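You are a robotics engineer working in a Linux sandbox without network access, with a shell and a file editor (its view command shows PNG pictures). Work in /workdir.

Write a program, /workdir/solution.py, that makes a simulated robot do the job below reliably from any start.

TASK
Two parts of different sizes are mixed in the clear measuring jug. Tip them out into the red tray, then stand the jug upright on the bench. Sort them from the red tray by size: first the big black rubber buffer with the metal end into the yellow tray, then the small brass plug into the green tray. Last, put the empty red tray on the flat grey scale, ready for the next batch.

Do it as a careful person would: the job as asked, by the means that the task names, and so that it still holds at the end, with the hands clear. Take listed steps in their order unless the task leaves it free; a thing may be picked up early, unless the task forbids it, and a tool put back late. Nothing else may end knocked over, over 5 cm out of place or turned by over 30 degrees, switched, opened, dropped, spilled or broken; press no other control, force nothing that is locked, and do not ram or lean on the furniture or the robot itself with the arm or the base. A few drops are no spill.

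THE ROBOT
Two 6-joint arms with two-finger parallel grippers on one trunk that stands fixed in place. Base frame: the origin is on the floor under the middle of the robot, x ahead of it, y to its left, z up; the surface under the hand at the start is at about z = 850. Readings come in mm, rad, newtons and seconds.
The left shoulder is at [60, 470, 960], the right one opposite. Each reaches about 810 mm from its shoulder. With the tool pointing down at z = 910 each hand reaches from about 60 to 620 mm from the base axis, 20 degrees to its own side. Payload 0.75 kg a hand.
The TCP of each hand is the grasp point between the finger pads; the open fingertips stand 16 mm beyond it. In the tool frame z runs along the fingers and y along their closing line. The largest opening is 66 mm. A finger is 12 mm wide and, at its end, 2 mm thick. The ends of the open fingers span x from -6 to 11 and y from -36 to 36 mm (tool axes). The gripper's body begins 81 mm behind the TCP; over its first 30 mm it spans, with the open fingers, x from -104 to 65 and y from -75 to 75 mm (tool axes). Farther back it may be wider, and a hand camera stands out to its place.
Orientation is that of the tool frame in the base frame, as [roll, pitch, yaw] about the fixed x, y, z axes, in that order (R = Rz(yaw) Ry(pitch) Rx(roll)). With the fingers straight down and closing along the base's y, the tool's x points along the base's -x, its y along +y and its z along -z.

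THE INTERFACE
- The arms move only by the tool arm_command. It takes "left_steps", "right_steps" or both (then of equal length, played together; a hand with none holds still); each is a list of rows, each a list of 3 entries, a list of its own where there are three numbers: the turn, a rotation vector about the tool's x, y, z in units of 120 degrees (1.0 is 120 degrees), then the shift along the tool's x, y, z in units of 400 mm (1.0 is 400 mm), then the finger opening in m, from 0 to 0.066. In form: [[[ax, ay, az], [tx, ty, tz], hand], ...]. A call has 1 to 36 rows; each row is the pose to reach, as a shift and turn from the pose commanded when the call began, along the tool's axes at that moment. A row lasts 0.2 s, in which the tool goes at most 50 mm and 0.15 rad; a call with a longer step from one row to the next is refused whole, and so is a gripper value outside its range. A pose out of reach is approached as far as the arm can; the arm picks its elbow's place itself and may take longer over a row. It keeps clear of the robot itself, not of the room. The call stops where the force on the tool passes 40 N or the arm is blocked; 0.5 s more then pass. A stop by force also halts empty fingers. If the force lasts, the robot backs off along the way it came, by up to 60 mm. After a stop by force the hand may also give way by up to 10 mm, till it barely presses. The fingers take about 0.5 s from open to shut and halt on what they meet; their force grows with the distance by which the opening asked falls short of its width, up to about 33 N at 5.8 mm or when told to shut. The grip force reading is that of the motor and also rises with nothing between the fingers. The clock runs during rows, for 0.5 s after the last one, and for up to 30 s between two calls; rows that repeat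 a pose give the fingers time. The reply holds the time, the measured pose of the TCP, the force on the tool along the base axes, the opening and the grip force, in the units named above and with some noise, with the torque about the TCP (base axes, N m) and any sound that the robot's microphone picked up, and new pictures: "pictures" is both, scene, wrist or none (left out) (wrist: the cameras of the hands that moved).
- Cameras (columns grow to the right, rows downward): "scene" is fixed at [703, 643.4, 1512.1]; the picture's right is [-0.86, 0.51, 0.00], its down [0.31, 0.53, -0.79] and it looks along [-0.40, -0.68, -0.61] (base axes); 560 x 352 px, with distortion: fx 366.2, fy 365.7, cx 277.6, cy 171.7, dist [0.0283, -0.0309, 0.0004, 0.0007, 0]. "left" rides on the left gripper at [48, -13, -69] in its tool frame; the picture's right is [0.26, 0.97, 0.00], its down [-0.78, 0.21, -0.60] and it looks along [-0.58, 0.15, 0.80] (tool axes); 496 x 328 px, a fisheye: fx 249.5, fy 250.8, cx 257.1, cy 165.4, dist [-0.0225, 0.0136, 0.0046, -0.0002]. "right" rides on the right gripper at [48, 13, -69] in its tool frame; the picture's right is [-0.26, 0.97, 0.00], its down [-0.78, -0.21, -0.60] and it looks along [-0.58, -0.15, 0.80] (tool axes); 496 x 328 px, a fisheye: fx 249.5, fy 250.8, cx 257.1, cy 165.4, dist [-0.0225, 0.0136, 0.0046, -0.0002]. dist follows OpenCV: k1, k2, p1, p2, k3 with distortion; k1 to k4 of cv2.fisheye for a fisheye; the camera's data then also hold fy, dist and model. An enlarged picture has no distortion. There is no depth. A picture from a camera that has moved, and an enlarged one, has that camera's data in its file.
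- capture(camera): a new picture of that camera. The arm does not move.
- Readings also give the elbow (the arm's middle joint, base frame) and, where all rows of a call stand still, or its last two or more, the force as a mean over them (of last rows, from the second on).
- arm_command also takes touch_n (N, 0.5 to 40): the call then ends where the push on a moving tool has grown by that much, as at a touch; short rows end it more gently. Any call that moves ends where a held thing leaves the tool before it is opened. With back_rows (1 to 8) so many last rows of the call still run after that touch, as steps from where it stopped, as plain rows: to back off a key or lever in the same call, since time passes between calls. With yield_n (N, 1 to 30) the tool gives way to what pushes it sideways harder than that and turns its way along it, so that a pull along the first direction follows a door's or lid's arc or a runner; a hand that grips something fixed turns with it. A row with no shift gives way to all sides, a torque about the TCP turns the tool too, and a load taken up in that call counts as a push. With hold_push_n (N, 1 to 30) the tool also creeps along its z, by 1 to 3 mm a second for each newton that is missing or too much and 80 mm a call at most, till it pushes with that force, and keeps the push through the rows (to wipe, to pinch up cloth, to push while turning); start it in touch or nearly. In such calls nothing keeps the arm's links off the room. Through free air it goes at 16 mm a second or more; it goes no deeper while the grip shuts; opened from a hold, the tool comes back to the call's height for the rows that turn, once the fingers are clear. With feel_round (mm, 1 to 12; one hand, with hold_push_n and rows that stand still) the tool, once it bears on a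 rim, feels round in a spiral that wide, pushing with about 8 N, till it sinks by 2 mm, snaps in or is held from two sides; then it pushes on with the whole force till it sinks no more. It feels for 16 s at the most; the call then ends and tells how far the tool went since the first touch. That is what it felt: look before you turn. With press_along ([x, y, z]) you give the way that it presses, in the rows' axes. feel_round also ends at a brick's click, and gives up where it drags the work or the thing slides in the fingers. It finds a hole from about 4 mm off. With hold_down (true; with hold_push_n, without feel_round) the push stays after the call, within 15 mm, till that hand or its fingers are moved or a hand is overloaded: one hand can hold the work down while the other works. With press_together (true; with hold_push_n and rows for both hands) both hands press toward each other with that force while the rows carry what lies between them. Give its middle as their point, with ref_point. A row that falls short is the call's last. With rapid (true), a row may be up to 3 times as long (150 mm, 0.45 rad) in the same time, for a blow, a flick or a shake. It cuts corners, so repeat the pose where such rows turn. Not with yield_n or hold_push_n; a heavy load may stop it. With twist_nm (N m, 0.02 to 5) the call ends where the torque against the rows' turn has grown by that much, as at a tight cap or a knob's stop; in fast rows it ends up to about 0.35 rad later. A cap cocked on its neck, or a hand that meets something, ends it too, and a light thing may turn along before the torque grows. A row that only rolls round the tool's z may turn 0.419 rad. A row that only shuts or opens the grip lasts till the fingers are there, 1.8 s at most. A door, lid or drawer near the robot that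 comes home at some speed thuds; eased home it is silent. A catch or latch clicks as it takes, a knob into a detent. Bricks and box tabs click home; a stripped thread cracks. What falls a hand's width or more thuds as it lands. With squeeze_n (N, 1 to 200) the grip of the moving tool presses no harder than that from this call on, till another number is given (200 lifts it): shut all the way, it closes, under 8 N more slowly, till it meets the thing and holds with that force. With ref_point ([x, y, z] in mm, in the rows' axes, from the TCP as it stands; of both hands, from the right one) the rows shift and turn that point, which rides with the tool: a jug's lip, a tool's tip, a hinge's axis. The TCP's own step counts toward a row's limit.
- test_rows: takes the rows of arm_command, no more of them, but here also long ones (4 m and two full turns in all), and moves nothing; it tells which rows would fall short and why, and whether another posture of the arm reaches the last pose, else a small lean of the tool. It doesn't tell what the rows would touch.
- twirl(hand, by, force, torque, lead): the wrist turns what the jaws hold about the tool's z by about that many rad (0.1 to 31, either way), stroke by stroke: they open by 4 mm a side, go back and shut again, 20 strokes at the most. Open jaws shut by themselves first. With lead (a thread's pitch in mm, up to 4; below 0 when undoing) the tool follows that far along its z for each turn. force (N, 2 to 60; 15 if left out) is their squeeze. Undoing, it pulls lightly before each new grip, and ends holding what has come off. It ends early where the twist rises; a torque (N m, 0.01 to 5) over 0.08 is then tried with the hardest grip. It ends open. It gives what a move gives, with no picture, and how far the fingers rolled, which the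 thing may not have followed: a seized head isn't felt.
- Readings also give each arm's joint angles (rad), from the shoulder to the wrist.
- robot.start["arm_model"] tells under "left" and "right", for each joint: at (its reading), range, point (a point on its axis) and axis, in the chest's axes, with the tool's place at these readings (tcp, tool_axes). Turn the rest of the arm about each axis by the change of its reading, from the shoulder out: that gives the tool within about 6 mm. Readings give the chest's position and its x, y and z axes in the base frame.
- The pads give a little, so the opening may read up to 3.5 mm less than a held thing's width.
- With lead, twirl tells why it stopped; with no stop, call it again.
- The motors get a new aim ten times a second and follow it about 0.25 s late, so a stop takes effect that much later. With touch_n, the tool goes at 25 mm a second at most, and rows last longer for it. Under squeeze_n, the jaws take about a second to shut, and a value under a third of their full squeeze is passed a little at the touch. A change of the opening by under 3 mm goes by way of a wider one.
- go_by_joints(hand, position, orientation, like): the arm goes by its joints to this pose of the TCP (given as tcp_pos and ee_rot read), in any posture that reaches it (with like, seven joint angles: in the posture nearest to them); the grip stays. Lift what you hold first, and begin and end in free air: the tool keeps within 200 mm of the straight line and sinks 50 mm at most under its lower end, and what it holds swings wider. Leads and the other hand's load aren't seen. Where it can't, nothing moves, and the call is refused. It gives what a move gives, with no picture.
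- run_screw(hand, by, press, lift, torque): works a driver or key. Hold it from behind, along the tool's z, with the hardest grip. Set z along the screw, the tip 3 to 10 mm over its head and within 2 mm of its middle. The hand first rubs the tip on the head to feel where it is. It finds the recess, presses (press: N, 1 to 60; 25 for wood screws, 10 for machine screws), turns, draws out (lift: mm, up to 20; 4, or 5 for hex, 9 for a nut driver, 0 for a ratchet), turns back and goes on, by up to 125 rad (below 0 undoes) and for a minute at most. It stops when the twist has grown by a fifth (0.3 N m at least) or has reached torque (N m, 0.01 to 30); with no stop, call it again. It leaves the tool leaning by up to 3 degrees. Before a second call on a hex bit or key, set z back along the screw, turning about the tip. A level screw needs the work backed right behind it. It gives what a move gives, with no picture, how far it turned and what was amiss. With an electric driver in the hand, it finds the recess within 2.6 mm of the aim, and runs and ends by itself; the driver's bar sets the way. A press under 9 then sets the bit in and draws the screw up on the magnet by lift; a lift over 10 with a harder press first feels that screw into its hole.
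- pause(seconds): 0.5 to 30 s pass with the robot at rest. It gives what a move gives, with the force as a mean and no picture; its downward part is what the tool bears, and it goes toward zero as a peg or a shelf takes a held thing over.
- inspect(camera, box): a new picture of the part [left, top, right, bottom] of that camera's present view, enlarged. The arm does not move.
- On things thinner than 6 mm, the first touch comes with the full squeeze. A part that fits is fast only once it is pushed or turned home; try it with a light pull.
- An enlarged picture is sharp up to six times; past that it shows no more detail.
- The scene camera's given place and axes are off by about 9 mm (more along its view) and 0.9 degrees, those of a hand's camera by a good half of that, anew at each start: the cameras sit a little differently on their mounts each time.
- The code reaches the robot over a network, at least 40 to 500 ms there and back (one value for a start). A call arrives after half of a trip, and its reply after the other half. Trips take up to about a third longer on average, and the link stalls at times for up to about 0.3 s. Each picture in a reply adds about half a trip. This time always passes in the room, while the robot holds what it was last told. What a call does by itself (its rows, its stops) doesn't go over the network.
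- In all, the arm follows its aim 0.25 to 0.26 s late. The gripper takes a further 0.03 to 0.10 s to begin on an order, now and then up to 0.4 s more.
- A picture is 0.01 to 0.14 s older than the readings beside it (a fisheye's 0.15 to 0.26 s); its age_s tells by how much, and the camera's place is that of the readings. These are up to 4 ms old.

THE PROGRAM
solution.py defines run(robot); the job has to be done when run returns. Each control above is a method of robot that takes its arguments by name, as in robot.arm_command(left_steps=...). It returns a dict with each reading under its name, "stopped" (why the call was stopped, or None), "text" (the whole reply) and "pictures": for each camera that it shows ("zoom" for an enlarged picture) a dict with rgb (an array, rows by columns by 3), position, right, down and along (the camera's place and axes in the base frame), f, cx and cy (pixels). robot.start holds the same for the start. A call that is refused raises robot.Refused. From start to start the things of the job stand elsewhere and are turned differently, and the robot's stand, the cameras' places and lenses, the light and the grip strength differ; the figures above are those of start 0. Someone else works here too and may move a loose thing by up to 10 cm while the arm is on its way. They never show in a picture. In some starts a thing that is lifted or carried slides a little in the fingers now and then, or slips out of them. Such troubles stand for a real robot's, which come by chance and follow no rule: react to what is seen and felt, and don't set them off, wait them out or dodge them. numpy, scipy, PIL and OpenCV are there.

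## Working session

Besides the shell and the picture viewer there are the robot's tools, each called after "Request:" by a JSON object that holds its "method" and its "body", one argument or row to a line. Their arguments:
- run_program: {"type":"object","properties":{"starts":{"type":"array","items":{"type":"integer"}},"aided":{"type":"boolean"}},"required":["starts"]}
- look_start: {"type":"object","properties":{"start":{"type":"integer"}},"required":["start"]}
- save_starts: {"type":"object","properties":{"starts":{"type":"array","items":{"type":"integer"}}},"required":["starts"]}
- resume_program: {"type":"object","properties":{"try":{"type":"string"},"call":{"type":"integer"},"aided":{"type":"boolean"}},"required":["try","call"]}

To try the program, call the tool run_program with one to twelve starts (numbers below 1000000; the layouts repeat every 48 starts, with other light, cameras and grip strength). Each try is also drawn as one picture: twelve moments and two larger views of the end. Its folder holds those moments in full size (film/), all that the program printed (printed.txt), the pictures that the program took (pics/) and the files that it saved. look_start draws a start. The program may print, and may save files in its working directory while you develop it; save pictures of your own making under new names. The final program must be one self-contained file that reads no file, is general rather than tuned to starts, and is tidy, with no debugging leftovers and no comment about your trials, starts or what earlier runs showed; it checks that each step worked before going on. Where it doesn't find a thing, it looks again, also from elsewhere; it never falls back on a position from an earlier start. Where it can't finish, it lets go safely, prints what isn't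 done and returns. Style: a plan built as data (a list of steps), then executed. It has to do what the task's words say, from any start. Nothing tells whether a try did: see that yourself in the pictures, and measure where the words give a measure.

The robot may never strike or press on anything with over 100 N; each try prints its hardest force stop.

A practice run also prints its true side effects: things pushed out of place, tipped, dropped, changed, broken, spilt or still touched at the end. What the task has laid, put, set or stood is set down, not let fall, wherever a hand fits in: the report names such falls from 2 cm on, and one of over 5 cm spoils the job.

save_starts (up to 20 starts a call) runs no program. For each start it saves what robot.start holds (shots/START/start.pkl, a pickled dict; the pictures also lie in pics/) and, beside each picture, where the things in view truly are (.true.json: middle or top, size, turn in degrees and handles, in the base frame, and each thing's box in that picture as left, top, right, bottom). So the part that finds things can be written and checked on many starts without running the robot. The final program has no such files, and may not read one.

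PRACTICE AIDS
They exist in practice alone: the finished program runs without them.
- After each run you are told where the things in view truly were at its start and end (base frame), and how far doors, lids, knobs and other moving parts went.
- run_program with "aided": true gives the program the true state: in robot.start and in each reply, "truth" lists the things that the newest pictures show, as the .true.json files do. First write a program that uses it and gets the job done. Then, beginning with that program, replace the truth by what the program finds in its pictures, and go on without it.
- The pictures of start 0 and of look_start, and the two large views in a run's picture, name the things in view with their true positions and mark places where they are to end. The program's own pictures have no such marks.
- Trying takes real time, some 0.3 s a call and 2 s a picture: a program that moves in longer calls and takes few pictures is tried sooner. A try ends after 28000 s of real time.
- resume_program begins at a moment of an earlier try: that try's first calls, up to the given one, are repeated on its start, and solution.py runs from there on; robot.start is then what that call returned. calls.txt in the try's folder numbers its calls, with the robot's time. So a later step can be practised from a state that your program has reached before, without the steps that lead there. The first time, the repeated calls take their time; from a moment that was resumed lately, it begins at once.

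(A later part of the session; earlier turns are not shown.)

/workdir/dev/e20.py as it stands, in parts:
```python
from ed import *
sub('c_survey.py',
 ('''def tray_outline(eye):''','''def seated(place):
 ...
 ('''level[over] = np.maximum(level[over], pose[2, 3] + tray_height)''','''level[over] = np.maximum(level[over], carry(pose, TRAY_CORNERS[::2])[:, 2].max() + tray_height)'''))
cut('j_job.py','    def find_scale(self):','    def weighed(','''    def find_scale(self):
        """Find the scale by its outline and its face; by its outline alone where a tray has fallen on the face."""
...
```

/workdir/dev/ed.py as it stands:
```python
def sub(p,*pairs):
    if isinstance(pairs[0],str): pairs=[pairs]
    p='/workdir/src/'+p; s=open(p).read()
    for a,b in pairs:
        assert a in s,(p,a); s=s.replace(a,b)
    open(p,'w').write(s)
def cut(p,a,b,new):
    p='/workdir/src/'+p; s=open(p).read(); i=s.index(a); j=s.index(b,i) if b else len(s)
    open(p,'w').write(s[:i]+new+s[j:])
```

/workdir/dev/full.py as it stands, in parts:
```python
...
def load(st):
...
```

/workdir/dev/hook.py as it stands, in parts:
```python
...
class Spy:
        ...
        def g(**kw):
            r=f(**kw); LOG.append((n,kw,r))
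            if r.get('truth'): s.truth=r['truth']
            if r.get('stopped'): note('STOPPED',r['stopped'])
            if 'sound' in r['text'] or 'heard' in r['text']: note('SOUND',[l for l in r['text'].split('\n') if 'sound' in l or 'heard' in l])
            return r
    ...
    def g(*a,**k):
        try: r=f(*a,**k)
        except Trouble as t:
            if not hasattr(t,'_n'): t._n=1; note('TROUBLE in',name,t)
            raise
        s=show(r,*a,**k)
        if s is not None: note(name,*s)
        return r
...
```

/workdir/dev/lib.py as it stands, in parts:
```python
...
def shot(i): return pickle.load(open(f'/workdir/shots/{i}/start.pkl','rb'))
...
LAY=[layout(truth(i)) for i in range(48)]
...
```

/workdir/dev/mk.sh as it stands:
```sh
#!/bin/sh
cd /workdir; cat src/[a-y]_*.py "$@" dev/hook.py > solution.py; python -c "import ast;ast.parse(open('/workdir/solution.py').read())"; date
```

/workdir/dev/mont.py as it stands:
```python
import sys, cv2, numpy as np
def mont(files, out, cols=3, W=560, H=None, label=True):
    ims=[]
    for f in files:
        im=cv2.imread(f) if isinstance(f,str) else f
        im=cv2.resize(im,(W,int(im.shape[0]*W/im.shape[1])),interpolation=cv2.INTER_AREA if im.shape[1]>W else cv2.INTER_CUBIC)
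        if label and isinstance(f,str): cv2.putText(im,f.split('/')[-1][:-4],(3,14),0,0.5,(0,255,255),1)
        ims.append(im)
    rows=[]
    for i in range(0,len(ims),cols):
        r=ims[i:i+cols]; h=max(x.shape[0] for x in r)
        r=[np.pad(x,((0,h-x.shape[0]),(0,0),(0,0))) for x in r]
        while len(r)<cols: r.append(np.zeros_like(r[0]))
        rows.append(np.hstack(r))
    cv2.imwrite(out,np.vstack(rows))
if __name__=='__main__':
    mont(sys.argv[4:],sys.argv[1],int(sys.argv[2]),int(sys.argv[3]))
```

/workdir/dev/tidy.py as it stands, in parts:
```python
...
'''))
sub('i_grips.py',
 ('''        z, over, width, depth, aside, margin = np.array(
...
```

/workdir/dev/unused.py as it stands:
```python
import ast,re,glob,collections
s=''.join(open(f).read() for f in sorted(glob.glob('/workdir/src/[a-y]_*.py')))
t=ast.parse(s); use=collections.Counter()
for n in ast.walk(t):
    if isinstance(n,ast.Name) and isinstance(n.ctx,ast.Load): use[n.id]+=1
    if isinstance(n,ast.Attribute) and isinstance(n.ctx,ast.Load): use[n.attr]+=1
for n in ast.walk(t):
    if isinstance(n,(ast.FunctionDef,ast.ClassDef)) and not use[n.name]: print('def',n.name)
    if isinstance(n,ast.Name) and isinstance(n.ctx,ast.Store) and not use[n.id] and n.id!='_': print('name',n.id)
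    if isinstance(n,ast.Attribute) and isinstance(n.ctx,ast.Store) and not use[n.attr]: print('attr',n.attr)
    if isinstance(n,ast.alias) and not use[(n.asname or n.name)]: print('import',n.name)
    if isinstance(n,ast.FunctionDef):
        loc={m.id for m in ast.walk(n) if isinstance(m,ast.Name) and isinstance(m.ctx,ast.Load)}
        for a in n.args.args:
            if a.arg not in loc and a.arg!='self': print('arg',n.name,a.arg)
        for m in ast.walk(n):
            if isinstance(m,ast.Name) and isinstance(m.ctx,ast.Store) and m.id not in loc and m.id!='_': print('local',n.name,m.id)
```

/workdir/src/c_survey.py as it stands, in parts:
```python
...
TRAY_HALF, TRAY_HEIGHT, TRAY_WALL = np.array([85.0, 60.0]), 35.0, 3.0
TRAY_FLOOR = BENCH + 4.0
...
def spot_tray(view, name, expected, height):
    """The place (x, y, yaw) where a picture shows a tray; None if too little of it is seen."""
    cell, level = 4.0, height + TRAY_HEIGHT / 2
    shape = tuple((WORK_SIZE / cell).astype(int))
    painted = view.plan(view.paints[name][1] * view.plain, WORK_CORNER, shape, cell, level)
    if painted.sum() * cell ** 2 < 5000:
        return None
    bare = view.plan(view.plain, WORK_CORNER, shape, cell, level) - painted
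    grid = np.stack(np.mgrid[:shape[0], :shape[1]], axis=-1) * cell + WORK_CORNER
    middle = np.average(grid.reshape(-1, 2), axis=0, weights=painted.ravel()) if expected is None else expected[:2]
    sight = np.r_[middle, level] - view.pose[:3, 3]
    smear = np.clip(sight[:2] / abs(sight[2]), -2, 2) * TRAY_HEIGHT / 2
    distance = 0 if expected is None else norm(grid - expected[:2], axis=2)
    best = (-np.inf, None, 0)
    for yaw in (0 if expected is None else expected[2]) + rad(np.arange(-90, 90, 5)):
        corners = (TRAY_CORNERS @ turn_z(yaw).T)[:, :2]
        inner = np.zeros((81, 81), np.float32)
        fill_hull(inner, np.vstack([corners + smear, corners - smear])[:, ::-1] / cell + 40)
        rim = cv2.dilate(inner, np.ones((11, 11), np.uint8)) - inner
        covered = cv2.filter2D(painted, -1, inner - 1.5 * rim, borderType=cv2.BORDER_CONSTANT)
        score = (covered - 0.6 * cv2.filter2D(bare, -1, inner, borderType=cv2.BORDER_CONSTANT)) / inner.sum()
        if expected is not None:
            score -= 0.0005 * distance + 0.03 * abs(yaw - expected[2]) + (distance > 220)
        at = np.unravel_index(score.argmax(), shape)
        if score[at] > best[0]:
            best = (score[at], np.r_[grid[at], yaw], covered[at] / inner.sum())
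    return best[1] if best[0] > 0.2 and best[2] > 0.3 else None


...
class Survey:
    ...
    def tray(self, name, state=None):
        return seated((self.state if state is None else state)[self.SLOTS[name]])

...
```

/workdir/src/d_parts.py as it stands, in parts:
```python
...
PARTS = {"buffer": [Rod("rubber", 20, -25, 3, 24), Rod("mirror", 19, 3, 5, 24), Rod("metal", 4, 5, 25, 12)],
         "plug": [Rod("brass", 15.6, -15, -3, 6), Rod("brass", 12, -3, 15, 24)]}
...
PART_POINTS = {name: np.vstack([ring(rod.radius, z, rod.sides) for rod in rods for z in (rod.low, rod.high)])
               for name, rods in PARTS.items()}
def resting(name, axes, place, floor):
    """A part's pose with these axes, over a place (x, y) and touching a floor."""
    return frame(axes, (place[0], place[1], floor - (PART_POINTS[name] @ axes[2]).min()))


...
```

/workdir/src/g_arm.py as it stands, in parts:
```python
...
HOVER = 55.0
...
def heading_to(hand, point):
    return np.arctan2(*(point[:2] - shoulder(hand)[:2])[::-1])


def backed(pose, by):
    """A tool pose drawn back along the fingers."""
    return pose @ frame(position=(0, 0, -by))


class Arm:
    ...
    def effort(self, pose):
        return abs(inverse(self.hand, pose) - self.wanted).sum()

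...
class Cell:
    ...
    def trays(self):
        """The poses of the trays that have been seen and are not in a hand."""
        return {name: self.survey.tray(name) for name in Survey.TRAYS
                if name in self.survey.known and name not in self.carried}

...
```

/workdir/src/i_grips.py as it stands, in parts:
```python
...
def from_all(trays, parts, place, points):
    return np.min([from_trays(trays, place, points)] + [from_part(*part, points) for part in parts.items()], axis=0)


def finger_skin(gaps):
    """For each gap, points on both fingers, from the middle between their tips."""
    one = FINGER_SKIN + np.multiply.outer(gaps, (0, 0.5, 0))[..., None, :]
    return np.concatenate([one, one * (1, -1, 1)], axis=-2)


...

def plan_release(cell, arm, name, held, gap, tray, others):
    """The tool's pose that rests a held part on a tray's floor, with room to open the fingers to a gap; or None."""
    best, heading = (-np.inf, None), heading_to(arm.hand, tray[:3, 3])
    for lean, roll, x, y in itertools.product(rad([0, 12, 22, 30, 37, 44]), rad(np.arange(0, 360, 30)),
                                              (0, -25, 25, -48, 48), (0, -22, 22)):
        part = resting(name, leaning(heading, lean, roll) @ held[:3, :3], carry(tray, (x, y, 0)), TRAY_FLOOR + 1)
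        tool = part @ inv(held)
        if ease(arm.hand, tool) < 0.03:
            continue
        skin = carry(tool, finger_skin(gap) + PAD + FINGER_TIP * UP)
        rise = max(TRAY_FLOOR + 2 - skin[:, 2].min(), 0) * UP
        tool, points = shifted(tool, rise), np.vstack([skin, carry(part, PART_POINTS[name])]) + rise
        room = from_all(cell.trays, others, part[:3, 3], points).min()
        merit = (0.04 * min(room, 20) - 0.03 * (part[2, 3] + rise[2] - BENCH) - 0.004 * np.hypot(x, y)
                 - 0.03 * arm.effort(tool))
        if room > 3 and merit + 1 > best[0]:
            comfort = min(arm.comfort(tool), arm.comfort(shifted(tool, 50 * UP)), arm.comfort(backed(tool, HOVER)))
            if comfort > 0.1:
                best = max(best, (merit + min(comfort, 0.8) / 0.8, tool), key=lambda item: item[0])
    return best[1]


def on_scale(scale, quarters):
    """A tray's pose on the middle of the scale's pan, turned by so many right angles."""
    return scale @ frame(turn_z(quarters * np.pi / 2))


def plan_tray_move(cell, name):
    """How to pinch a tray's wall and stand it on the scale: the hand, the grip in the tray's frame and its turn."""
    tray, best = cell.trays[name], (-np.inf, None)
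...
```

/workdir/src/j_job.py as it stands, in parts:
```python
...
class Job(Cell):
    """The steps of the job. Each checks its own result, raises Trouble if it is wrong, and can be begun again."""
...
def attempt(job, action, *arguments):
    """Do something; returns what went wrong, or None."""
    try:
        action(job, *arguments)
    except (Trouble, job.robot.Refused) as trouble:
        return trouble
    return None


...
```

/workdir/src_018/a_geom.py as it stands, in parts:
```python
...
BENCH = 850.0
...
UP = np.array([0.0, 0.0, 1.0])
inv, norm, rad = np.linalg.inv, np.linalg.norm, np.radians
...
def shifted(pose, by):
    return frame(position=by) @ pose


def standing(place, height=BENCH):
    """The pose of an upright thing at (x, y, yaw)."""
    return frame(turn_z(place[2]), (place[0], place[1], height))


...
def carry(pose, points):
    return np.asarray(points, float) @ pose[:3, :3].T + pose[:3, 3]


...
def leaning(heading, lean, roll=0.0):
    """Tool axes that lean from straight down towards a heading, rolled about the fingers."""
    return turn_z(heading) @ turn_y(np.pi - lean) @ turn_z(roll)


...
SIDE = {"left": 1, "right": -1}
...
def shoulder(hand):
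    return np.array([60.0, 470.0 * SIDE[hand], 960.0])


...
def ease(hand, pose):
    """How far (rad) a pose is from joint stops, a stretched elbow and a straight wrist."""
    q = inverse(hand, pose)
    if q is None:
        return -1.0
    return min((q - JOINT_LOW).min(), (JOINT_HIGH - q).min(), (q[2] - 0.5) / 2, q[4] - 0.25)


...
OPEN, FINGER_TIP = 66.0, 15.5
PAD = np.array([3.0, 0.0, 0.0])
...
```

```bash
cd /workdir/dev; python - <<'E'
from ed import *
sub('c_survey.py',
 ('''None if too little of it is seen."""''','''None if too little of it is seen, or too much aslant."""'''),
 ('''    smear = np.clip(sight[:2] / abs(sight[2]), -2, 2) * TRAY_HEIGHT / 2
''','''    if norm(sight[:2]) > 2 * abs(sight[2]):
        return None
    smear = sight[:2] / abs(sight[2]) * TRAY_HEIGHT / 2
'''))
E
cat t36.py | head -30; cat > t51.py <<'E'
from lib import *
import glob
H=[]
for d in sorted(glob.glob('/workdir/runs/01[6-9]_*')+glob.glob('/workdir/runs/021_*')):
    for k in pickle.load(open(d+'/log.pkl','rb'))[2]:
        for n,p in k['loads'].items():
            if n in PARTS and k['camera'] in SIDE: H.append((n,inv(k['tools'][k['camera']])@p,k['gaps'][k['camera']]))
pickle.dump(H,open('held.pkl','wb')); print(len(H))
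print(np.sort([L['green'][0] for L in LAY]).round(), np.sort([min(norm(shoulder(h)[:2]-L['green'][:2]) for h in SIDE) for L in LAY]).round())
print(np.sort([min(norm(shoulder(h)[:2]-L['yellow'][:2]) for h in SIDE) for L in LAY]).round())
E
python t51.py
```

```text
# jug spots and grasp availability, Monte Carlo
from lib import *
import types
class R: pass
def job(i,rng):
    r=R(); r.start=shot(i); c=Job(r); S=c.survey; l=LAY[i]
    for n in S.TRAYS: S.state[S.SLOTS[n]]=l[n]; S.known.add(n)
    c.jug=standing(l['jug']); c.scale=None
    c.jug_spots=[l['jug']+(x,y,0) for x in (15,35,55,75) for y in range(-120,151,30)]+[l['jug']]
    holds=[(plan_pour('left',c.jug,c.trays['red'],inv(handle_grip(s))),s) for s in (1,-1)]
    (m,az,tw),side=max(holds)
    arm=c.arms['left']; arm.load=Load('jug',inv(handle_grip(side)),None,None); c.jug=None
    j=c.jug_spot(arm); arm.load=None; c.jug=j
    return c,az
def drop(rng,name,tray,other=None):
    for _ in range(1000):
        t=rng.choice([0,180,90,90,90,90,90]) if name=='buffer' else rng.choice([0,180,82,82,82])
        axes=turn_z(rng.uniform(0,6.28))@turn_y(rad(t))@turn_z(rng.uniform(0,6.28))
        P=PART_POINTS[name]@axes.T; lo=-(TRAY_HALF-TRAY_WALL)-P.min(0)[:2]; hi=TRAY_HALF-TRAY_WALL-P.max(0)[:2]
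        xy=np.clip(rng.uniform(lo-35,hi+35),lo,hi)
        if other is not None and rng.random()<0.6: xy=np.clip(carry(inv(tray),other[1][:3,3])[:2]+rng.normal(0,30,2),lo,hi)
        pose=tray@resting(name,axes,xy,4)
        if other is None or from_part(*other,carry(pose,np.vstack([PART_POINTS[name],PART_POINTS[name]*[1,1,0.3],[[0,0,0]]]))).min()>0: return pose
if __name__=='__main__':
  rng=np.random.default_rng(int(sys.argv[1])); bad=[]
  for i in range(int(sys.argv[1])%2,48,2):
    c,az=job(i,rng); d=(place_of(c.jug)-LAY[i]['jug']); out=[]
    gaps=[round(apart(c.jug,t)) for t in c.trays.values()]
    for k in range(3):
        S=c.survey; S.state[S.SLOTS['red']]=LAY[i]['red']+np.r_[rng.uniform(0,55)*np.array([np.cos(az),np.sin(az)]),rng.normal(0,0.1)]
92
[448. 489. 491. 491. 499. 508. 510. 514. 520. 525. 539. 540. 540. 542. 544. 546. 547. 551. 551. 553. 553. 554. 556. 561. 561. 562. 565. 575. 575. 575. 581. 581. 583.
 586. 587. 587. 588. 591. 592. 592. 598. 600. 604. 609. 612. 613. 628. 635.] [580. 604. 606. 610. 616. 617. 627. 628. 630. 632. 635. 636. 637. 642. 645. 648. 651. 656. 657. 658. 658. 658. 660. 663. 667. 667. 669. 669. 669. 669. 671. 672. 672.
 674. 675. 677. 678. 678. 684. 685. 691. 692. 693. 703. 705. 708. 709. 715.]
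[448. 457. 465. 470. 475. 482. 484. 492. 498. 504. 506. 512. 520. 534. 534. 535. 536. 537. 539. 542. 543. 544. 544. 547. 548. 551. 554. 556. 559. 563. 564. 565. 567.
 568. 570. 572. 572. 573. 581. 587. 596. 603. 607. 609. 619. 632. 633. 645.]
```

```bash
cd /workdir/dev; cat > t52.py <<'E'
from lib import *
class R: pass
def job(i):
    r=R(); r.start=shot(i); c=Job(r); S=c.survey; l=LAY[i]
    for n in S.TRAYS: S.state[S.SLOTS[n]][:3]=l[n]; S.known.add(n)
    c.jug=standing(l['jug']+(20,150,0)); return c
H=[h for h in pickle.load(open('held.pkl','rb')) if h[0]=='plug']
if __name__=='__main__':
  rng=np.random.default_rng(0); far=sorted(range(48),key=lambda i:-min(norm(shoulder(h)[:2]-LAY[i]['green'][:2]) for h in SIDE))
  for dist in (680,700,720,740,760,780):
    ok=[];t0=time.time();info=[]
    for i in far[:12]:
        c=job(i); S=c.survey; g=LAY[i]['green'].copy()
        while min(norm(shoulder(h)[:2]-g[:2]) for h in SIDE)<dist: g[0]+=1
        while min(norm(shoulder(h)[:2]-g[:2]) for h in SIDE)>dist: g[0]-=1
        S.state[S.SLOTS['green']][:3]=g; hand=min(SIDE,key=lambda h:norm(shoulder(h)[:2]-g[:2]))
        for k in range(2):
            n,held,gap=H[rng.integers(len(H))]
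            p=plan_release(c,c.arms[hand],n,held,gap+16,c.trays['green'],{}); ok.append(p is not None)
            if p is not None: info.append((np.degrees(np.arccos(-p[2,2])),carry(p@held,PART_POINTS[n])[:,2].min()-TRAY_FLOOR))
    print(dist,sum(ok),len(ok),round((time.time()-t0)/len(ok),2),'lean,drop mean/max',np.mean(info,0) if info else '',np.max(info,0) if info else '')
E
python t52.py
```

```text
680 24 24 0.77 lean,drop mean/max [34.67  1.82] [37.    8.33]
700 24 24 0.63 lean,drop mean/max [36.12  1.37] [44.    6.24]
720 21 24 0.4 lean,drop mean/max [38.33  1.36] [44.    6.24]
740 9 24 0.19 lean,drop mean/max [44.  1.] [44.  1.]
760 0 24 0.12 lean,drop mean/max  
780 0 24 0.09 lean,drop mean/max  
```

```bash
cd /workdir/dev; python - <<'E'
from ed import *
cut('i_grips.py','def plan_release(','def on_scale','''def plan_release(cell, arm, name, held, gap, tray, others):
    """The tool's pose that rests a held part on a tray's floor, with room to open the fingers to a gap; or None.

    At the edge of the arm's reach, where the hand has to lean far, the part may be a little over the floor.
    """
    best, heading = (-np.inf, None), heading_to(arm.hand, tray[:3, 3])
    for over, leans, xs, ys in ((1, (0, 12, 22, 30, 37, 44), (0, -25, 25, -48, 48), (0, -22, 22)),
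                                (10, (37, 43, 48, 53), (0, -20, 20, -40, 40, -55, 55), (0, -16, 16, -32, 32))):
        for lean, roll, x, y in itertools.product(rad(leans), rad(np.arange(0, 360, 30)), xs, ys):
            part = resting(name, leaning(heading, lean, roll) @ held[:3, :3], carry(tray, (x, y, 0)), TRAY_FLOOR + over)
            tool = part @ inv(held)
            if ease(arm.hand, tool) < 0.03:
                continue
            skin = carry(tool, finger_skin(gap) + PAD + FINGER_TIP * UP)
            rise = max(TRAY_FLOOR + 2 - skin[:, 2].min(), 0) * UP
            tool, points = shifted(tool, rise), np.vstack([skin, carry(part, PART_POINTS[name])]) + rise
            room = from_all(cell.trays, others, part[:3, 3], points).min()
            merit = (0.04 * min(room, 20) - 0.03 * (part[2, 3] + rise[2] - BENCH) - 0.004 * np.hypot(x, y)
                     - 0.03 * arm.effort(tool))
            if room > 3 and merit + 1 > best[0]:
                comfort = min(arm.comfort(pose) for pose in (tool, shifted(tool, 50 * UP), backed(tool, HOVER)))
                if comfort > 0.1:
                    best = max(best, (merit + min(comfort, 0.8) / 0.8, tool), key=lambda item: item[0])
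        if best[1] is not None:
            break
    return best[1]


''')
E
python t52.py
```

```text
680 24 24 0.75 lean,drop mean/max [34.67  1.82] [37.    8.33]
700 24 24 0.61 lean,drop mean/max [36.12  1.37] [44.    6.24]
720 23 24 0.53 lean,drop mean/max [38.74  2.11] [44. 10.]
740 23 24 0.82 lean,drop mean/max [43.78  6.48] [48. 10.]
760 14 24 0.68 lean,drop mean/max [46.57 10.  ] [48. 10.]
780 4 24 0.4 lean,drop mean/max [51.75 10.  ] [53. 10.]
```

```bash
cd /workdir/dev; python - <<'E'
from lib import *
print(sorted(range(48),key=lambda i:-min(norm(shoulder(h)[:2]-LAY[i]['green'][:2]) for h in SIDE))[:8], 2400%48)
E
cd ..; sh dev/mk.sh; python - <<'E'
s=open('/workdir/solution.py').read()
a="((1, (0, 12, 22, 30, 37, 44),"; assert a in s
s=s.replace(a,"((1, (0, 12, 22, 30, 37, 44) if name == 'buffer' else (),").replace("(10, (37, 43, 48, 53)","(10, (48, 53)")
open('/workdir/solution.py','w').write(s)
E
```

```text
[26, 8, 23, 25, 14, 28, 45, 41] 0
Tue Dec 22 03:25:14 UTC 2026
```

Request:
{"method": "run_program", "body": {
  "starts": [2426,2408,2425,2414],
  "aided": true
}}

```text
start 2426: the program ran to its end; ended at 386 s after 162 calls; force stops 0; side effects: none; picture: runs/022_start2426/film.png
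truly, at the start (base frame, mm): measuring jug middle [320.0, 202.0, 922.0], turned -90.0 degrees; parts tray middle [324.0, -30.0, 867.0], turned 156.0 degrees; packing top top [600.0, 95.0, 850.0], turned -90.0 degrees; rubber buffer middle [320.0, 197.0, 879.0], turned -90.0 degrees; parts tray middle [514.0, 163.0, 867.0], turned 173.0 degrees; brass plug middle [320.0, 237.0, 869.0], turned -90.0 degrees; parts tray middle [613.0, -17.0, 867.0], turned 97.0 degrees; flat scale pan top [378.0, -233.0, 868.0], turned -90.0 degrees; flat scale middle [360.0, -233.0, 859.0], turned -90.0 degrees; flat scale tare button middle [274.0, -288.0, 869.0], slid to -0.0 (shut 0.0, open 2.0)
truly, at the end (base frame, mm): measuring jug middle [336.0, 353.0, 922.0], turned -94.0 degrees; parts tray middle [378.0, -233.0, 885.0], turned 90.0 degrees; packing top top [600.0, 95.0, 850.0], turned -90.0 degrees; rubber buffer middle [507.0, 164.0, 873.0], turned -1.0 degrees; parts tray middle [514.0, 163.0, 867.0], turned 173.0 degrees; brass plug middle [627.0, 14.0, 867.0], turned 37.0 degrees; parts tray middle [613.0, -17.0, 867.0], turned 97.0 degrees; flat scale pan top [378.0, -233.0, 868.0], turned -90.0 degrees; sponge middle [290.0, 567.0, 866.0]; emergency stop button middle [490.0, -475.0, 920.0], slid to 0.0 (shut 0.0, open 8.0); reset button middle [490.0, -543.0, 901.0], slid to -0.0 (shut 0.0, open 4.0); flat scale tare button middle [274.0, -288.0, 869.0], slid to -0.0 (shut 0.0, open 2.0); stop button middle [490.0, -611.0, 901.0], slid to -0.0 (shut 0.0, open 4.0); main switch middle [560.0, -475.0, 908.0], turned to 90.0 degrees (shut 0.0, open 90.0); roller direction switch middle [560.0, -543.0, 907.0], turned to 90.0 degrees (shut 0.0, open 90.0); flat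 scale middle [360.0, -233.0, 859.0], turned -90.0 degrees
truly, parts that move: flat scale tare button slides from 0 (shut) to 2 (open) mm: -0 at the start, -0 to -0 on the way, -0 at the end; emergency stop button slides from 0 (shut) to 8 (open) mm: 0 at the start, 0 to 0 on the way, 0 at the end; reset button slides from 0 (shut) to 4 (open) mm: -0 at the start, -0 to -0 on the way, -0 at the end; stop button slides from 0 (shut) to 4 (open) mm: -0 at the start, -0 to -0 on the way, -0 at the end; main switch turns from 0 (shut) to 90 (open) degrees: 90 at the start, 90 to 90 on the way, 90 at the end; roller direction switch turns from 0 (shut) to 90 (open) degrees: 90 at the start, 90 to 90 on the way, 90 at the end; start button slides from 0 (shut) to 4 (open) mm: -0 at the start, -0 to -0 on the way, -0 at the end; mode switch turns from 0 (shut) to 90 (open) degrees: 0 at the start, 0 to 0 on the way, 0 at the end
Could not put the plug into the green tray: the right hand cannot reach the green tray.
Done.

start 2408: the program ran to its end; ended at 358 s after 151 calls; force stops 0; side effects: none; picture: runs/022_start2408/film.png
truly, at the start (base frame, mm): measuring jug middle [431.0, 285.0, 922.0], turned -90.0 degrees; parts tray middle [358.0, 20.0, 867.0], turned 180.0 degrees; packing top top [650.0, 145.0, 850.0], turned -90.0 degrees; rubber buffer middle [431.0, 280.0, 879.0], turned -90.0 degrees; parts tray middle [615.0, 252.0, 867.0], turned -172.0 degrees; brass plug middle [431.0, 320.0, 869.0], turned -90.0 degrees; parts tray middle [635.0, 55.0, 867.0], turned 88.0 degrees; flat scale pan top [489.0, -150.0, 868.0], turned -90.0 degrees; emergency stop button middle [540.0, -425.0, 920.0], slid to 0.0 (shut 0.0,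 open 8.0); reset button middle [540.0, -493.0, 901.0], slid to -0.0 (shut 0.0, open 4.0); stop button middle [540.0, -561.0, 901.0], slid to -0.0 (shut 0.0, open 4.0); start button middle [540.0, -629.0, 901.0], slid to -0.0 (shut 0.0, open 4.0); roller direction switch middle [610.0, -493.0, 907.0], turned to 90.0 degrees (shut 0.0, open 90.0); main switch middle [610.0, -425.0, 908.0], turned to 90.0 degrees (shut 0.0, open 90.0); flat scale tare button middle [385.0, -205.0, 869.0], slid to -0.0 (shut 0.0, open 2.0); mode switch middle [610.0, -561.0, 907.0], turned to 0.0 degrees (shut 0.0, open 90.0)
truly, at the end (base frame, mm): measuring jug middle [450.0, 415.0, 922.0], turned -93.0 degrees; parts tray middle [491.0, -152.0, 885.0], turned 89.0 degrees; packing top top [650.0, 145.0, 850.0], turned -90.0 degrees; rubber buffer middle [619.0, 254.0, 873.0], turned -46.0 degrees; parts tray middle [615.0, 252.0, 867.0], turned -172.0 degrees; brass plug middle [611.0, 55.0, 867.0], turned -119.0 degrees; parts tray middle [635.0, 55.0, 867.0], turned 88.0 degrees; flat scale pan top [489.0, -150.0, 868.0], turned -90.0 degrees; emergency stop button middle [540.0, -425.0, 920.0], slid to 0.0 (shut 0.0, open 8.0); reset button middle [540.0, -493.0, 901.0], slid to -0.0 (shut 0.0, open 4.0); stop button middle [540.0, -561.0, 901.0], slid to -0.0 (shut 0.0, open 4.0); start button middle [540.0, -629.0, 901.0], slid to -0.0 (shut 0.0, open 4.0); flat scale tare button middle [385.0, -205.0, 869.0], slid to -0.0 (shut 0.0, open 2.0); roller direction switch middle [610.0, -493.0, 907.0], turned to 90.0 degrees (shut 0.0, open 90.0); main switch middle [610.0, -425.0, 908.0], turned to 90.0 degrees (shut 0.0, open 90.0); mode switch middle [610.0, -561.0, 907.0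], turned to 0.0 degrees (shut 0.0, open 90.0)
truly, parts that move: emergency stop button slides from 0 (shut) to 8 (open) mm: 0 at the start, 0 to 0 on the way, 0 at the end; reset button slides from 0 (shut) to 4 (open) mm: -0 at the start, -0 to -0 on the way, -0 at the end; stop button slides from 0 (shut) to 4 (open) mm: -0 at the start, -0 to -0 on the way, -0 at the end; start button slides from 0 (shut) to 4 (open) mm: -0 at the start, -0 to -0 on the way, -0 at the end; roller direction switch turns from 0 (shut) to 90 (open) degrees: 90 at the start, 90 to 90 on the way, 90 at the end; main switch turns from 0 (shut) to 90 (open) degrees: 90 at the start, 90 to 90 on the way, 90 at the end; flat scale tare button slides from 0 (shut) to 2 (open) mm: -0 at the start, -0 to -0 on the way, -0 at the end; mode switch turns from 0 (shut) to 90 (open) degrees: 0 at the start, 0 to 0 on the way, 0 at the end
Done.

start 2425: the program ran to its end; ended at 348 s after 144 calls; force stops 0; side effects: none; picture: runs/022_start2425/film.png
truly, at the start (base frame, mm): measuring jug middle [366.0, 285.0, 922.0], turned -90.0 degrees; parts tray middle [296.0, 44.0, 867.0], turned 167.0 degrees; packing top top [600.0, 145.0, 850.0], turned -90.0 degrees; rubber buffer middle [366.0, 280.0, 879.0], turned -90.0 degrees; parts tray middle [546.0, 241.0, 867.0], turned -162.0 degrees; brass plug middle [366.0, 320.0, 869.0], turned -90.0 degrees; parts tray middle [604.0, 21.0, 867.0], turned 95.0 degrees; flat scale pan top [424.0, -150.0, 868.0], turned -90.0 degrees; emergency stop button middle [490.0, -425.0, 920.0], slid to 0.0 (shut 0.0, open 8.0); reset button middle [490.0, -493.0, 901.0], slid to -0.0 (shut 0.0, open 4.0); stop button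 middle [490.0, -561.0, 901.0], slid to -0.0 (shut 0.0, open 4.0); start button middle [490.0, -629.0, 901.0], slid to -0.0 (shut 0.0, open 4.0); roller direction switch middle [560.0, -493.0, 907.0], turned to 90.0 degrees (shut 0.0, open 90.0); main switch middle [560.0, -425.0, 908.0], turned to 90.0 degrees (shut 0.0, open 90.0); mode switch middle [560.0, -561.0, 907.0], turned to 0.0 degrees (shut 0.0, open 90.0); speed dial middle [490.0, -697.0, 906.0], turned to 45.0 degrees (shut 0.0, open 90.0)
truly, at the end (base frame, mm): measuring jug middle [385.0, 444.0, 922.0], turned -90.0 degrees; parts tray middle [423.0, -150.0, 885.0], turned 90.0 degrees; packing top top [600.0, 145.0, 850.0], turned -90.0 degrees; rubber buffer middle [550.0, 233.0, 874.0], turned 6.0 degrees; parts tray middle [546.0, 241.0, 867.0], turned -162.0 degrees; brass plug middle [596.0, 64.0, 869.0], turned 116.0 degrees; parts tray middle [604.0, 21.0, 867.0], turned 95.0 degrees; flat scale pan top [424.0, -150.0, 868.0], turned -90.0 degrees; emergency stop button middle [490.0, -425.0, 920.0], slid to 0.0 (shut 0.0, open 8.0); reset button middle [490.0, -493.0, 901.0], slid to -0.0 (shut 0.0, open 4.0); stop button middle [490.0, -561.0, 901.0], slid to -0.0 (shut 0.0, open 4.0); start button middle [490.0, -629.0, 901.0], slid to -0.0 (shut 0.0, open 4.0); roller direction switch middle [560.0, -493.0, 907.0], turned to 90.0 degrees (shut 0.0, open 90.0); main switch middle [560.0, -425.0, 908.0], turned to 90.0 degrees (shut 0.0, open 90.0); spray bottle middle [510.0, 680.0, 985.0], turned -70.0 degrees; mode switch middle [560.0, -561.0, 907.0], turned to 0.0 degrees (shut 0.0, open 90.0)
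truly, parts that move: emergency stop button slides from 0 (shut) to 8 (open) mm: 0 at the start, 0 to 0 on the way, 0 at the end; reset button slides from 0 (shut) to 4 (open) mm: -0 at the start, -0 to -0 on the way, -0 at the end; stop button slides from 0 (shut) to 4 (open) mm: -0 at the start, -0 to -0 on the way, -0 at the end; start button slides from 0 (shut) to 4 (open) mm: -0 at the start, -0 to -0 on the way, -0 at the end; roller direction switch turns from 0 (shut) to 90 (open) degrees: 90 at the start, 90 to 90 on the way, 90 at the end; main switch turns from 0 (shut) to 90 (open) degrees: 90 at the start, 90 to 90 on the way, 90 at the end; mode switch turns from 0 (shut) to 90 (open) degrees: 0 at the start, 0 to 0 on the way, 0 at the end; speed dial turns from 0 (shut) to 90 (open) degrees: 45 at the start, 45 to 45 on the way, 45 at the end
Done.

start 2414: the program ran to its end; ended at 348 s after 137 calls; force stops 0; side effects: none; picture: runs/022_start2414/film.png
truly, at the start (base frame, mm): measuring jug middle [373.0, 235.0, 922.0], turned -90.0 degrees; parts tray middle [308.0, 3.0, 867.0], turned -156.0 degrees; packing top top [600.0, 95.0, 850.0], turned -90.0 degrees; rubber buffer middle [373.0, 230.0, 879.0], turned -90.0 degrees; parts tray middle [570.0, 212.0, 867.0], turned 173.0 degrees; brass plug middle [373.0, 270.0, 869.0], turned -90.0 degrees; parts tray middle [583.0, 0.0, 867.0], turned -90.0 degrees; flat scale pan top [431.0, -200.0, 868.0], turned -90.0 degrees; emergency stop button middle [490.0, -475.0, 920.0], slid to 0.0 (shut 0.0, open 8.0); reset button middle [490.0, -543.0, 901.0], slid to -0.0 (shut 0.0, open 4.0); stop button middle [490.0, -611.0, 901.0], slid to -0.0 (shut 0.0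, open 4.0); main switch middle [560.0, -475.0, 908.0], turned to 90.0 degrees (shut 0.0, open 90.0); flat scale tare button middle [327.0, -255.0, 869.0], slid to -0.0 (shut 0.0, open 2.0); roller direction switch middle [560.0, -543.0, 907.0], turned to 90.0 degrees (shut 0.0, open 90.0); mode switch middle [560.0, -611.0, 907.0], turned to 0.0 degrees (shut 0.0, open 90.0); flat scale middle [413.0, -200.0, 859.0], turned -90.0 degrees
truly, at the end (base frame, mm): measuring jug middle [397.0, 383.0, 922.0], turned -95.0 degrees; parts tray middle [431.0, -201.0, 885.0], turned 90.0 degrees; packing top top [600.0, 95.0, 850.0], turned -90.0 degrees; rubber buffer middle [573.0, 206.0, 879.0], turned -41.0 degrees; parts tray middle [569.0, 213.0, 867.0], turned 173.0 degrees; brass plug middle [568.0, -33.0, 869.0], turned 65.0 degrees; parts tray middle [583.0, 0.0, 867.0], turned -90.0 degrees; flat scale pan top [431.0, -200.0, 868.0], turned -90.0 degrees; emergency stop button middle [490.0, -475.0, 920.0], slid to 0.0 (shut 0.0, open 8.0); reset button middle [490.0, -543.0, 901.0], slid to -0.0 (shut 0.0, open 4.0); flat scale tare button middle [327.0, -255.0, 869.0], slid to -0.0 (shut 0.0, open 2.0); stop button middle [490.0, -611.0, 901.0], slid to -0.0 (shut 0.0, open 4.0); main switch middle [560.0, -475.0, 908.0], turned to 90.0 degrees (shut 0.0, open 90.0); roller direction switch middle [560.0, -543.0, 907.0], turned to 90.0 degrees (shut 0.0, open 90.0); mode switch middle [560.0, -611.0, 907.0], turned to 0.0 degrees (shut 0.0, open 90.0); flat scale middle [413.0, -200.0, 859.0], turned -90.0 degrees
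truly, parts that move: emergency stop button slides from 0 (shut) to 8 (open) mm: 0 at the start, 0 to 0 on the way, 0 at the end; reset button slides from 0 (shut) to 4 (open) mm: -0 at the start, -0 to -0 on the way, -0 at the end; stop button slides from 0 (shut) to 4 (open) mm: -0 at the start, -0 to -0 on the way, -0 at the end; main switch turns from 0 (shut) to 90 (open) degrees: 90 at the start, 90 to 90 on the way, 90 at the end; flat scale tare button slides from 0 (shut) to 2 (open) mm: -0 at the start, -0 to -0 on the way, -0 at the end; roller direction switch turns from 0 (shut) to 90 (open) degrees: 90 at the start, 90 to 90 on the way, 90 at the end; mode switch turns from 0 (shut) to 90 (open) degrees: 0 at the start, 0 to 0 on the way, 0 at the end; start button slides from 0 (shut) to 4 (open) mm: -0 at the start, -0 to -0 on the way, -0 at the end
Done.
```

```bash
cd /workdir/dev; python - <<'E'
from ed import *
sub('j_job.py',
 ('''    """Do something; returns what went wrong, or None."""''','''    """Do something; returns what went wrong, be it only a picture that could not be worked out, or None."""'''),
 ('except (Trouble, job.robot.Refused) as trouble:','except (Trouble, job.robot.Refused, ValueError, LookupError, cv2.error) as trouble:'))
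E
cd ..; cat src/[a-y]_*.py > solution.py; cp -r src src_023; python -c "import solution; print('ok')"; awk 'length>120' solution.py | wc -l; wc -l solution.py; python dev/unused.py; grep -n "truth\|open(\|pickle\|print(\|start [0-9]\|trial" solution.py; grep -n "#" solution.py | cut -c1-140; tail -42 solution.py
```

```text
ok
0
1908 solution.py
local spot_shape score
local spot_shape score
def run
630:            trial = state.copy()
631:            trial[active] = values
632:            return misfit(trial)
662:            def misfit(trial):
663:                return edge_misfit(view, edges, np.eye(4), self.given_mounts[hand] @ nudge(trial[slot]))
684:        def misfit(trial):
685:            camera = self.camera(view, trial)
686:            return np.concatenate([edge_misfit(view, edges[name], self.tray(name, trial), camera) for name in edges])
1114:        return next((trial for trial in drawn if ease(self.hand, trial) > 0), pose)
1900:            print(f"Could not {step.words}: {trouble}.")
1906:            print("Not done:", "; ".join(left.words for left in PLAN[number:]) + ".")
1908:    print("Done.")
18:STAND, NEAR = 200.0, 400.0   # the x where the robot's own stand ends, and where the air kept free for it ends
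27:# ---------------------------------------------------------------- geometry
128:# ---------------------------------------------------------------- the arms' kinematics
189:# ---------------------------------------------------------------- the hand's shape
233:# ---------------------------------------------------------------- pictures
450:# ---------------------------------------------------------------- trays and calibration
454:FILLED_HEIGHT = 60.0   # of a tray in which a part stands on end
456:TRAY_LEVERS = np.array([1, 1, 80, 1, 80, 80])   # how far its walls move for each unit of a tray's place
718:# ---------------------------------------------------------------- finding the parts
723:BULK = {"buffer": -10.0, "plug": -2.0}   # where on its axis the middle of a part's body lies
724:LEANS = ((0, 1), (180, 1), (90, 12), (62, 8), (125, 8), (155, 6))   # tilts (degrees) to try, each in so many directions
798:    if name == "buffer":   # standing on the bench, it shows little but the rim of its grey plate
847:# ---------------------------------------------------------------- finding the jug and the scale
988:# ---------------------------------------------------------------- moving and looking
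991:Load = namedtuple("Load", "name held points home")   # pose and points in the tool frame; the tool's pose when taken
1264:# ---------------------------------------------------------------- carrying and tipping the jug
1338:# ---------------------------------------------------------------- choosing how to take and leave things
1342:# Where a part can be pinched, as (place on its axis, height over its axis, width): across it, and by its ends.
1346:# How deep the tips go past such a place, how far aside, and how much wider than the part they open on each side.
1348:# Points on a shut finger from the middle of its tip, the same whichever way round the hand is.
1486:# ---------------------------------------------------------------- the job
1530:    # ---- the jug
1660:    # ---- the parts
1772:    # ---- the scale
1841:    # ---- getting clear

    def stand_clear(self):
        for arm in self.arms.values():
            arm.park()


Step = namedtuple("Step", "words action arguments")
PLAN = [Step("find the trays", Job.get_bearings, ()),
        Step("tip the parts into the red tray and stand the jug upright", Job.empty_jug, ("red",)),
        Step("have the buffer in the red tray", Job.bring, ("buffer", "red")),
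        Step("have the plug in the red tray", Job.bring, ("plug", "red")),
        Step("put the buffer into the yellow tray", Job.bring, ("buffer", "yellow")),
        Step("put the plug into the green tray", Job.bring, ("plug", "green")),
        Step("put the red tray on the scale", Job.put_on_scale, ("red",)),
        Step("take the hands clear", Job.stand_clear, ())]
TRIES = 7


def attempt(job, action, *arguments):
    """Do something; returns what went wrong, be it only a picture that could not be worked out, or None."""
    try:
        action(job, *arguments)
    except (Trouble, job.robot.Refused, ValueError, LookupError, cv2.error) as trouble:
        return trouble
    return None


def run(robot):
    job = Job(robot)
    for number, step in enumerate(PLAN):
        for _ in range(TRIES):
            if (trouble := attempt(job, step.action, *step.arguments)) is None:
                break
            print(f"Could not {step.words}: {trouble}.")
            if attempt(job, Job.let_go, isinstance(trouble, Slipped)):
                attempt(job, Job.let_go)
        else:
            if not job.carried:
                attempt(job, Job.stand_clear)
            print("Not done:", "; ".join(left.words for left in PLAN[number:]) + ".")
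            return
    print("Done.")
```

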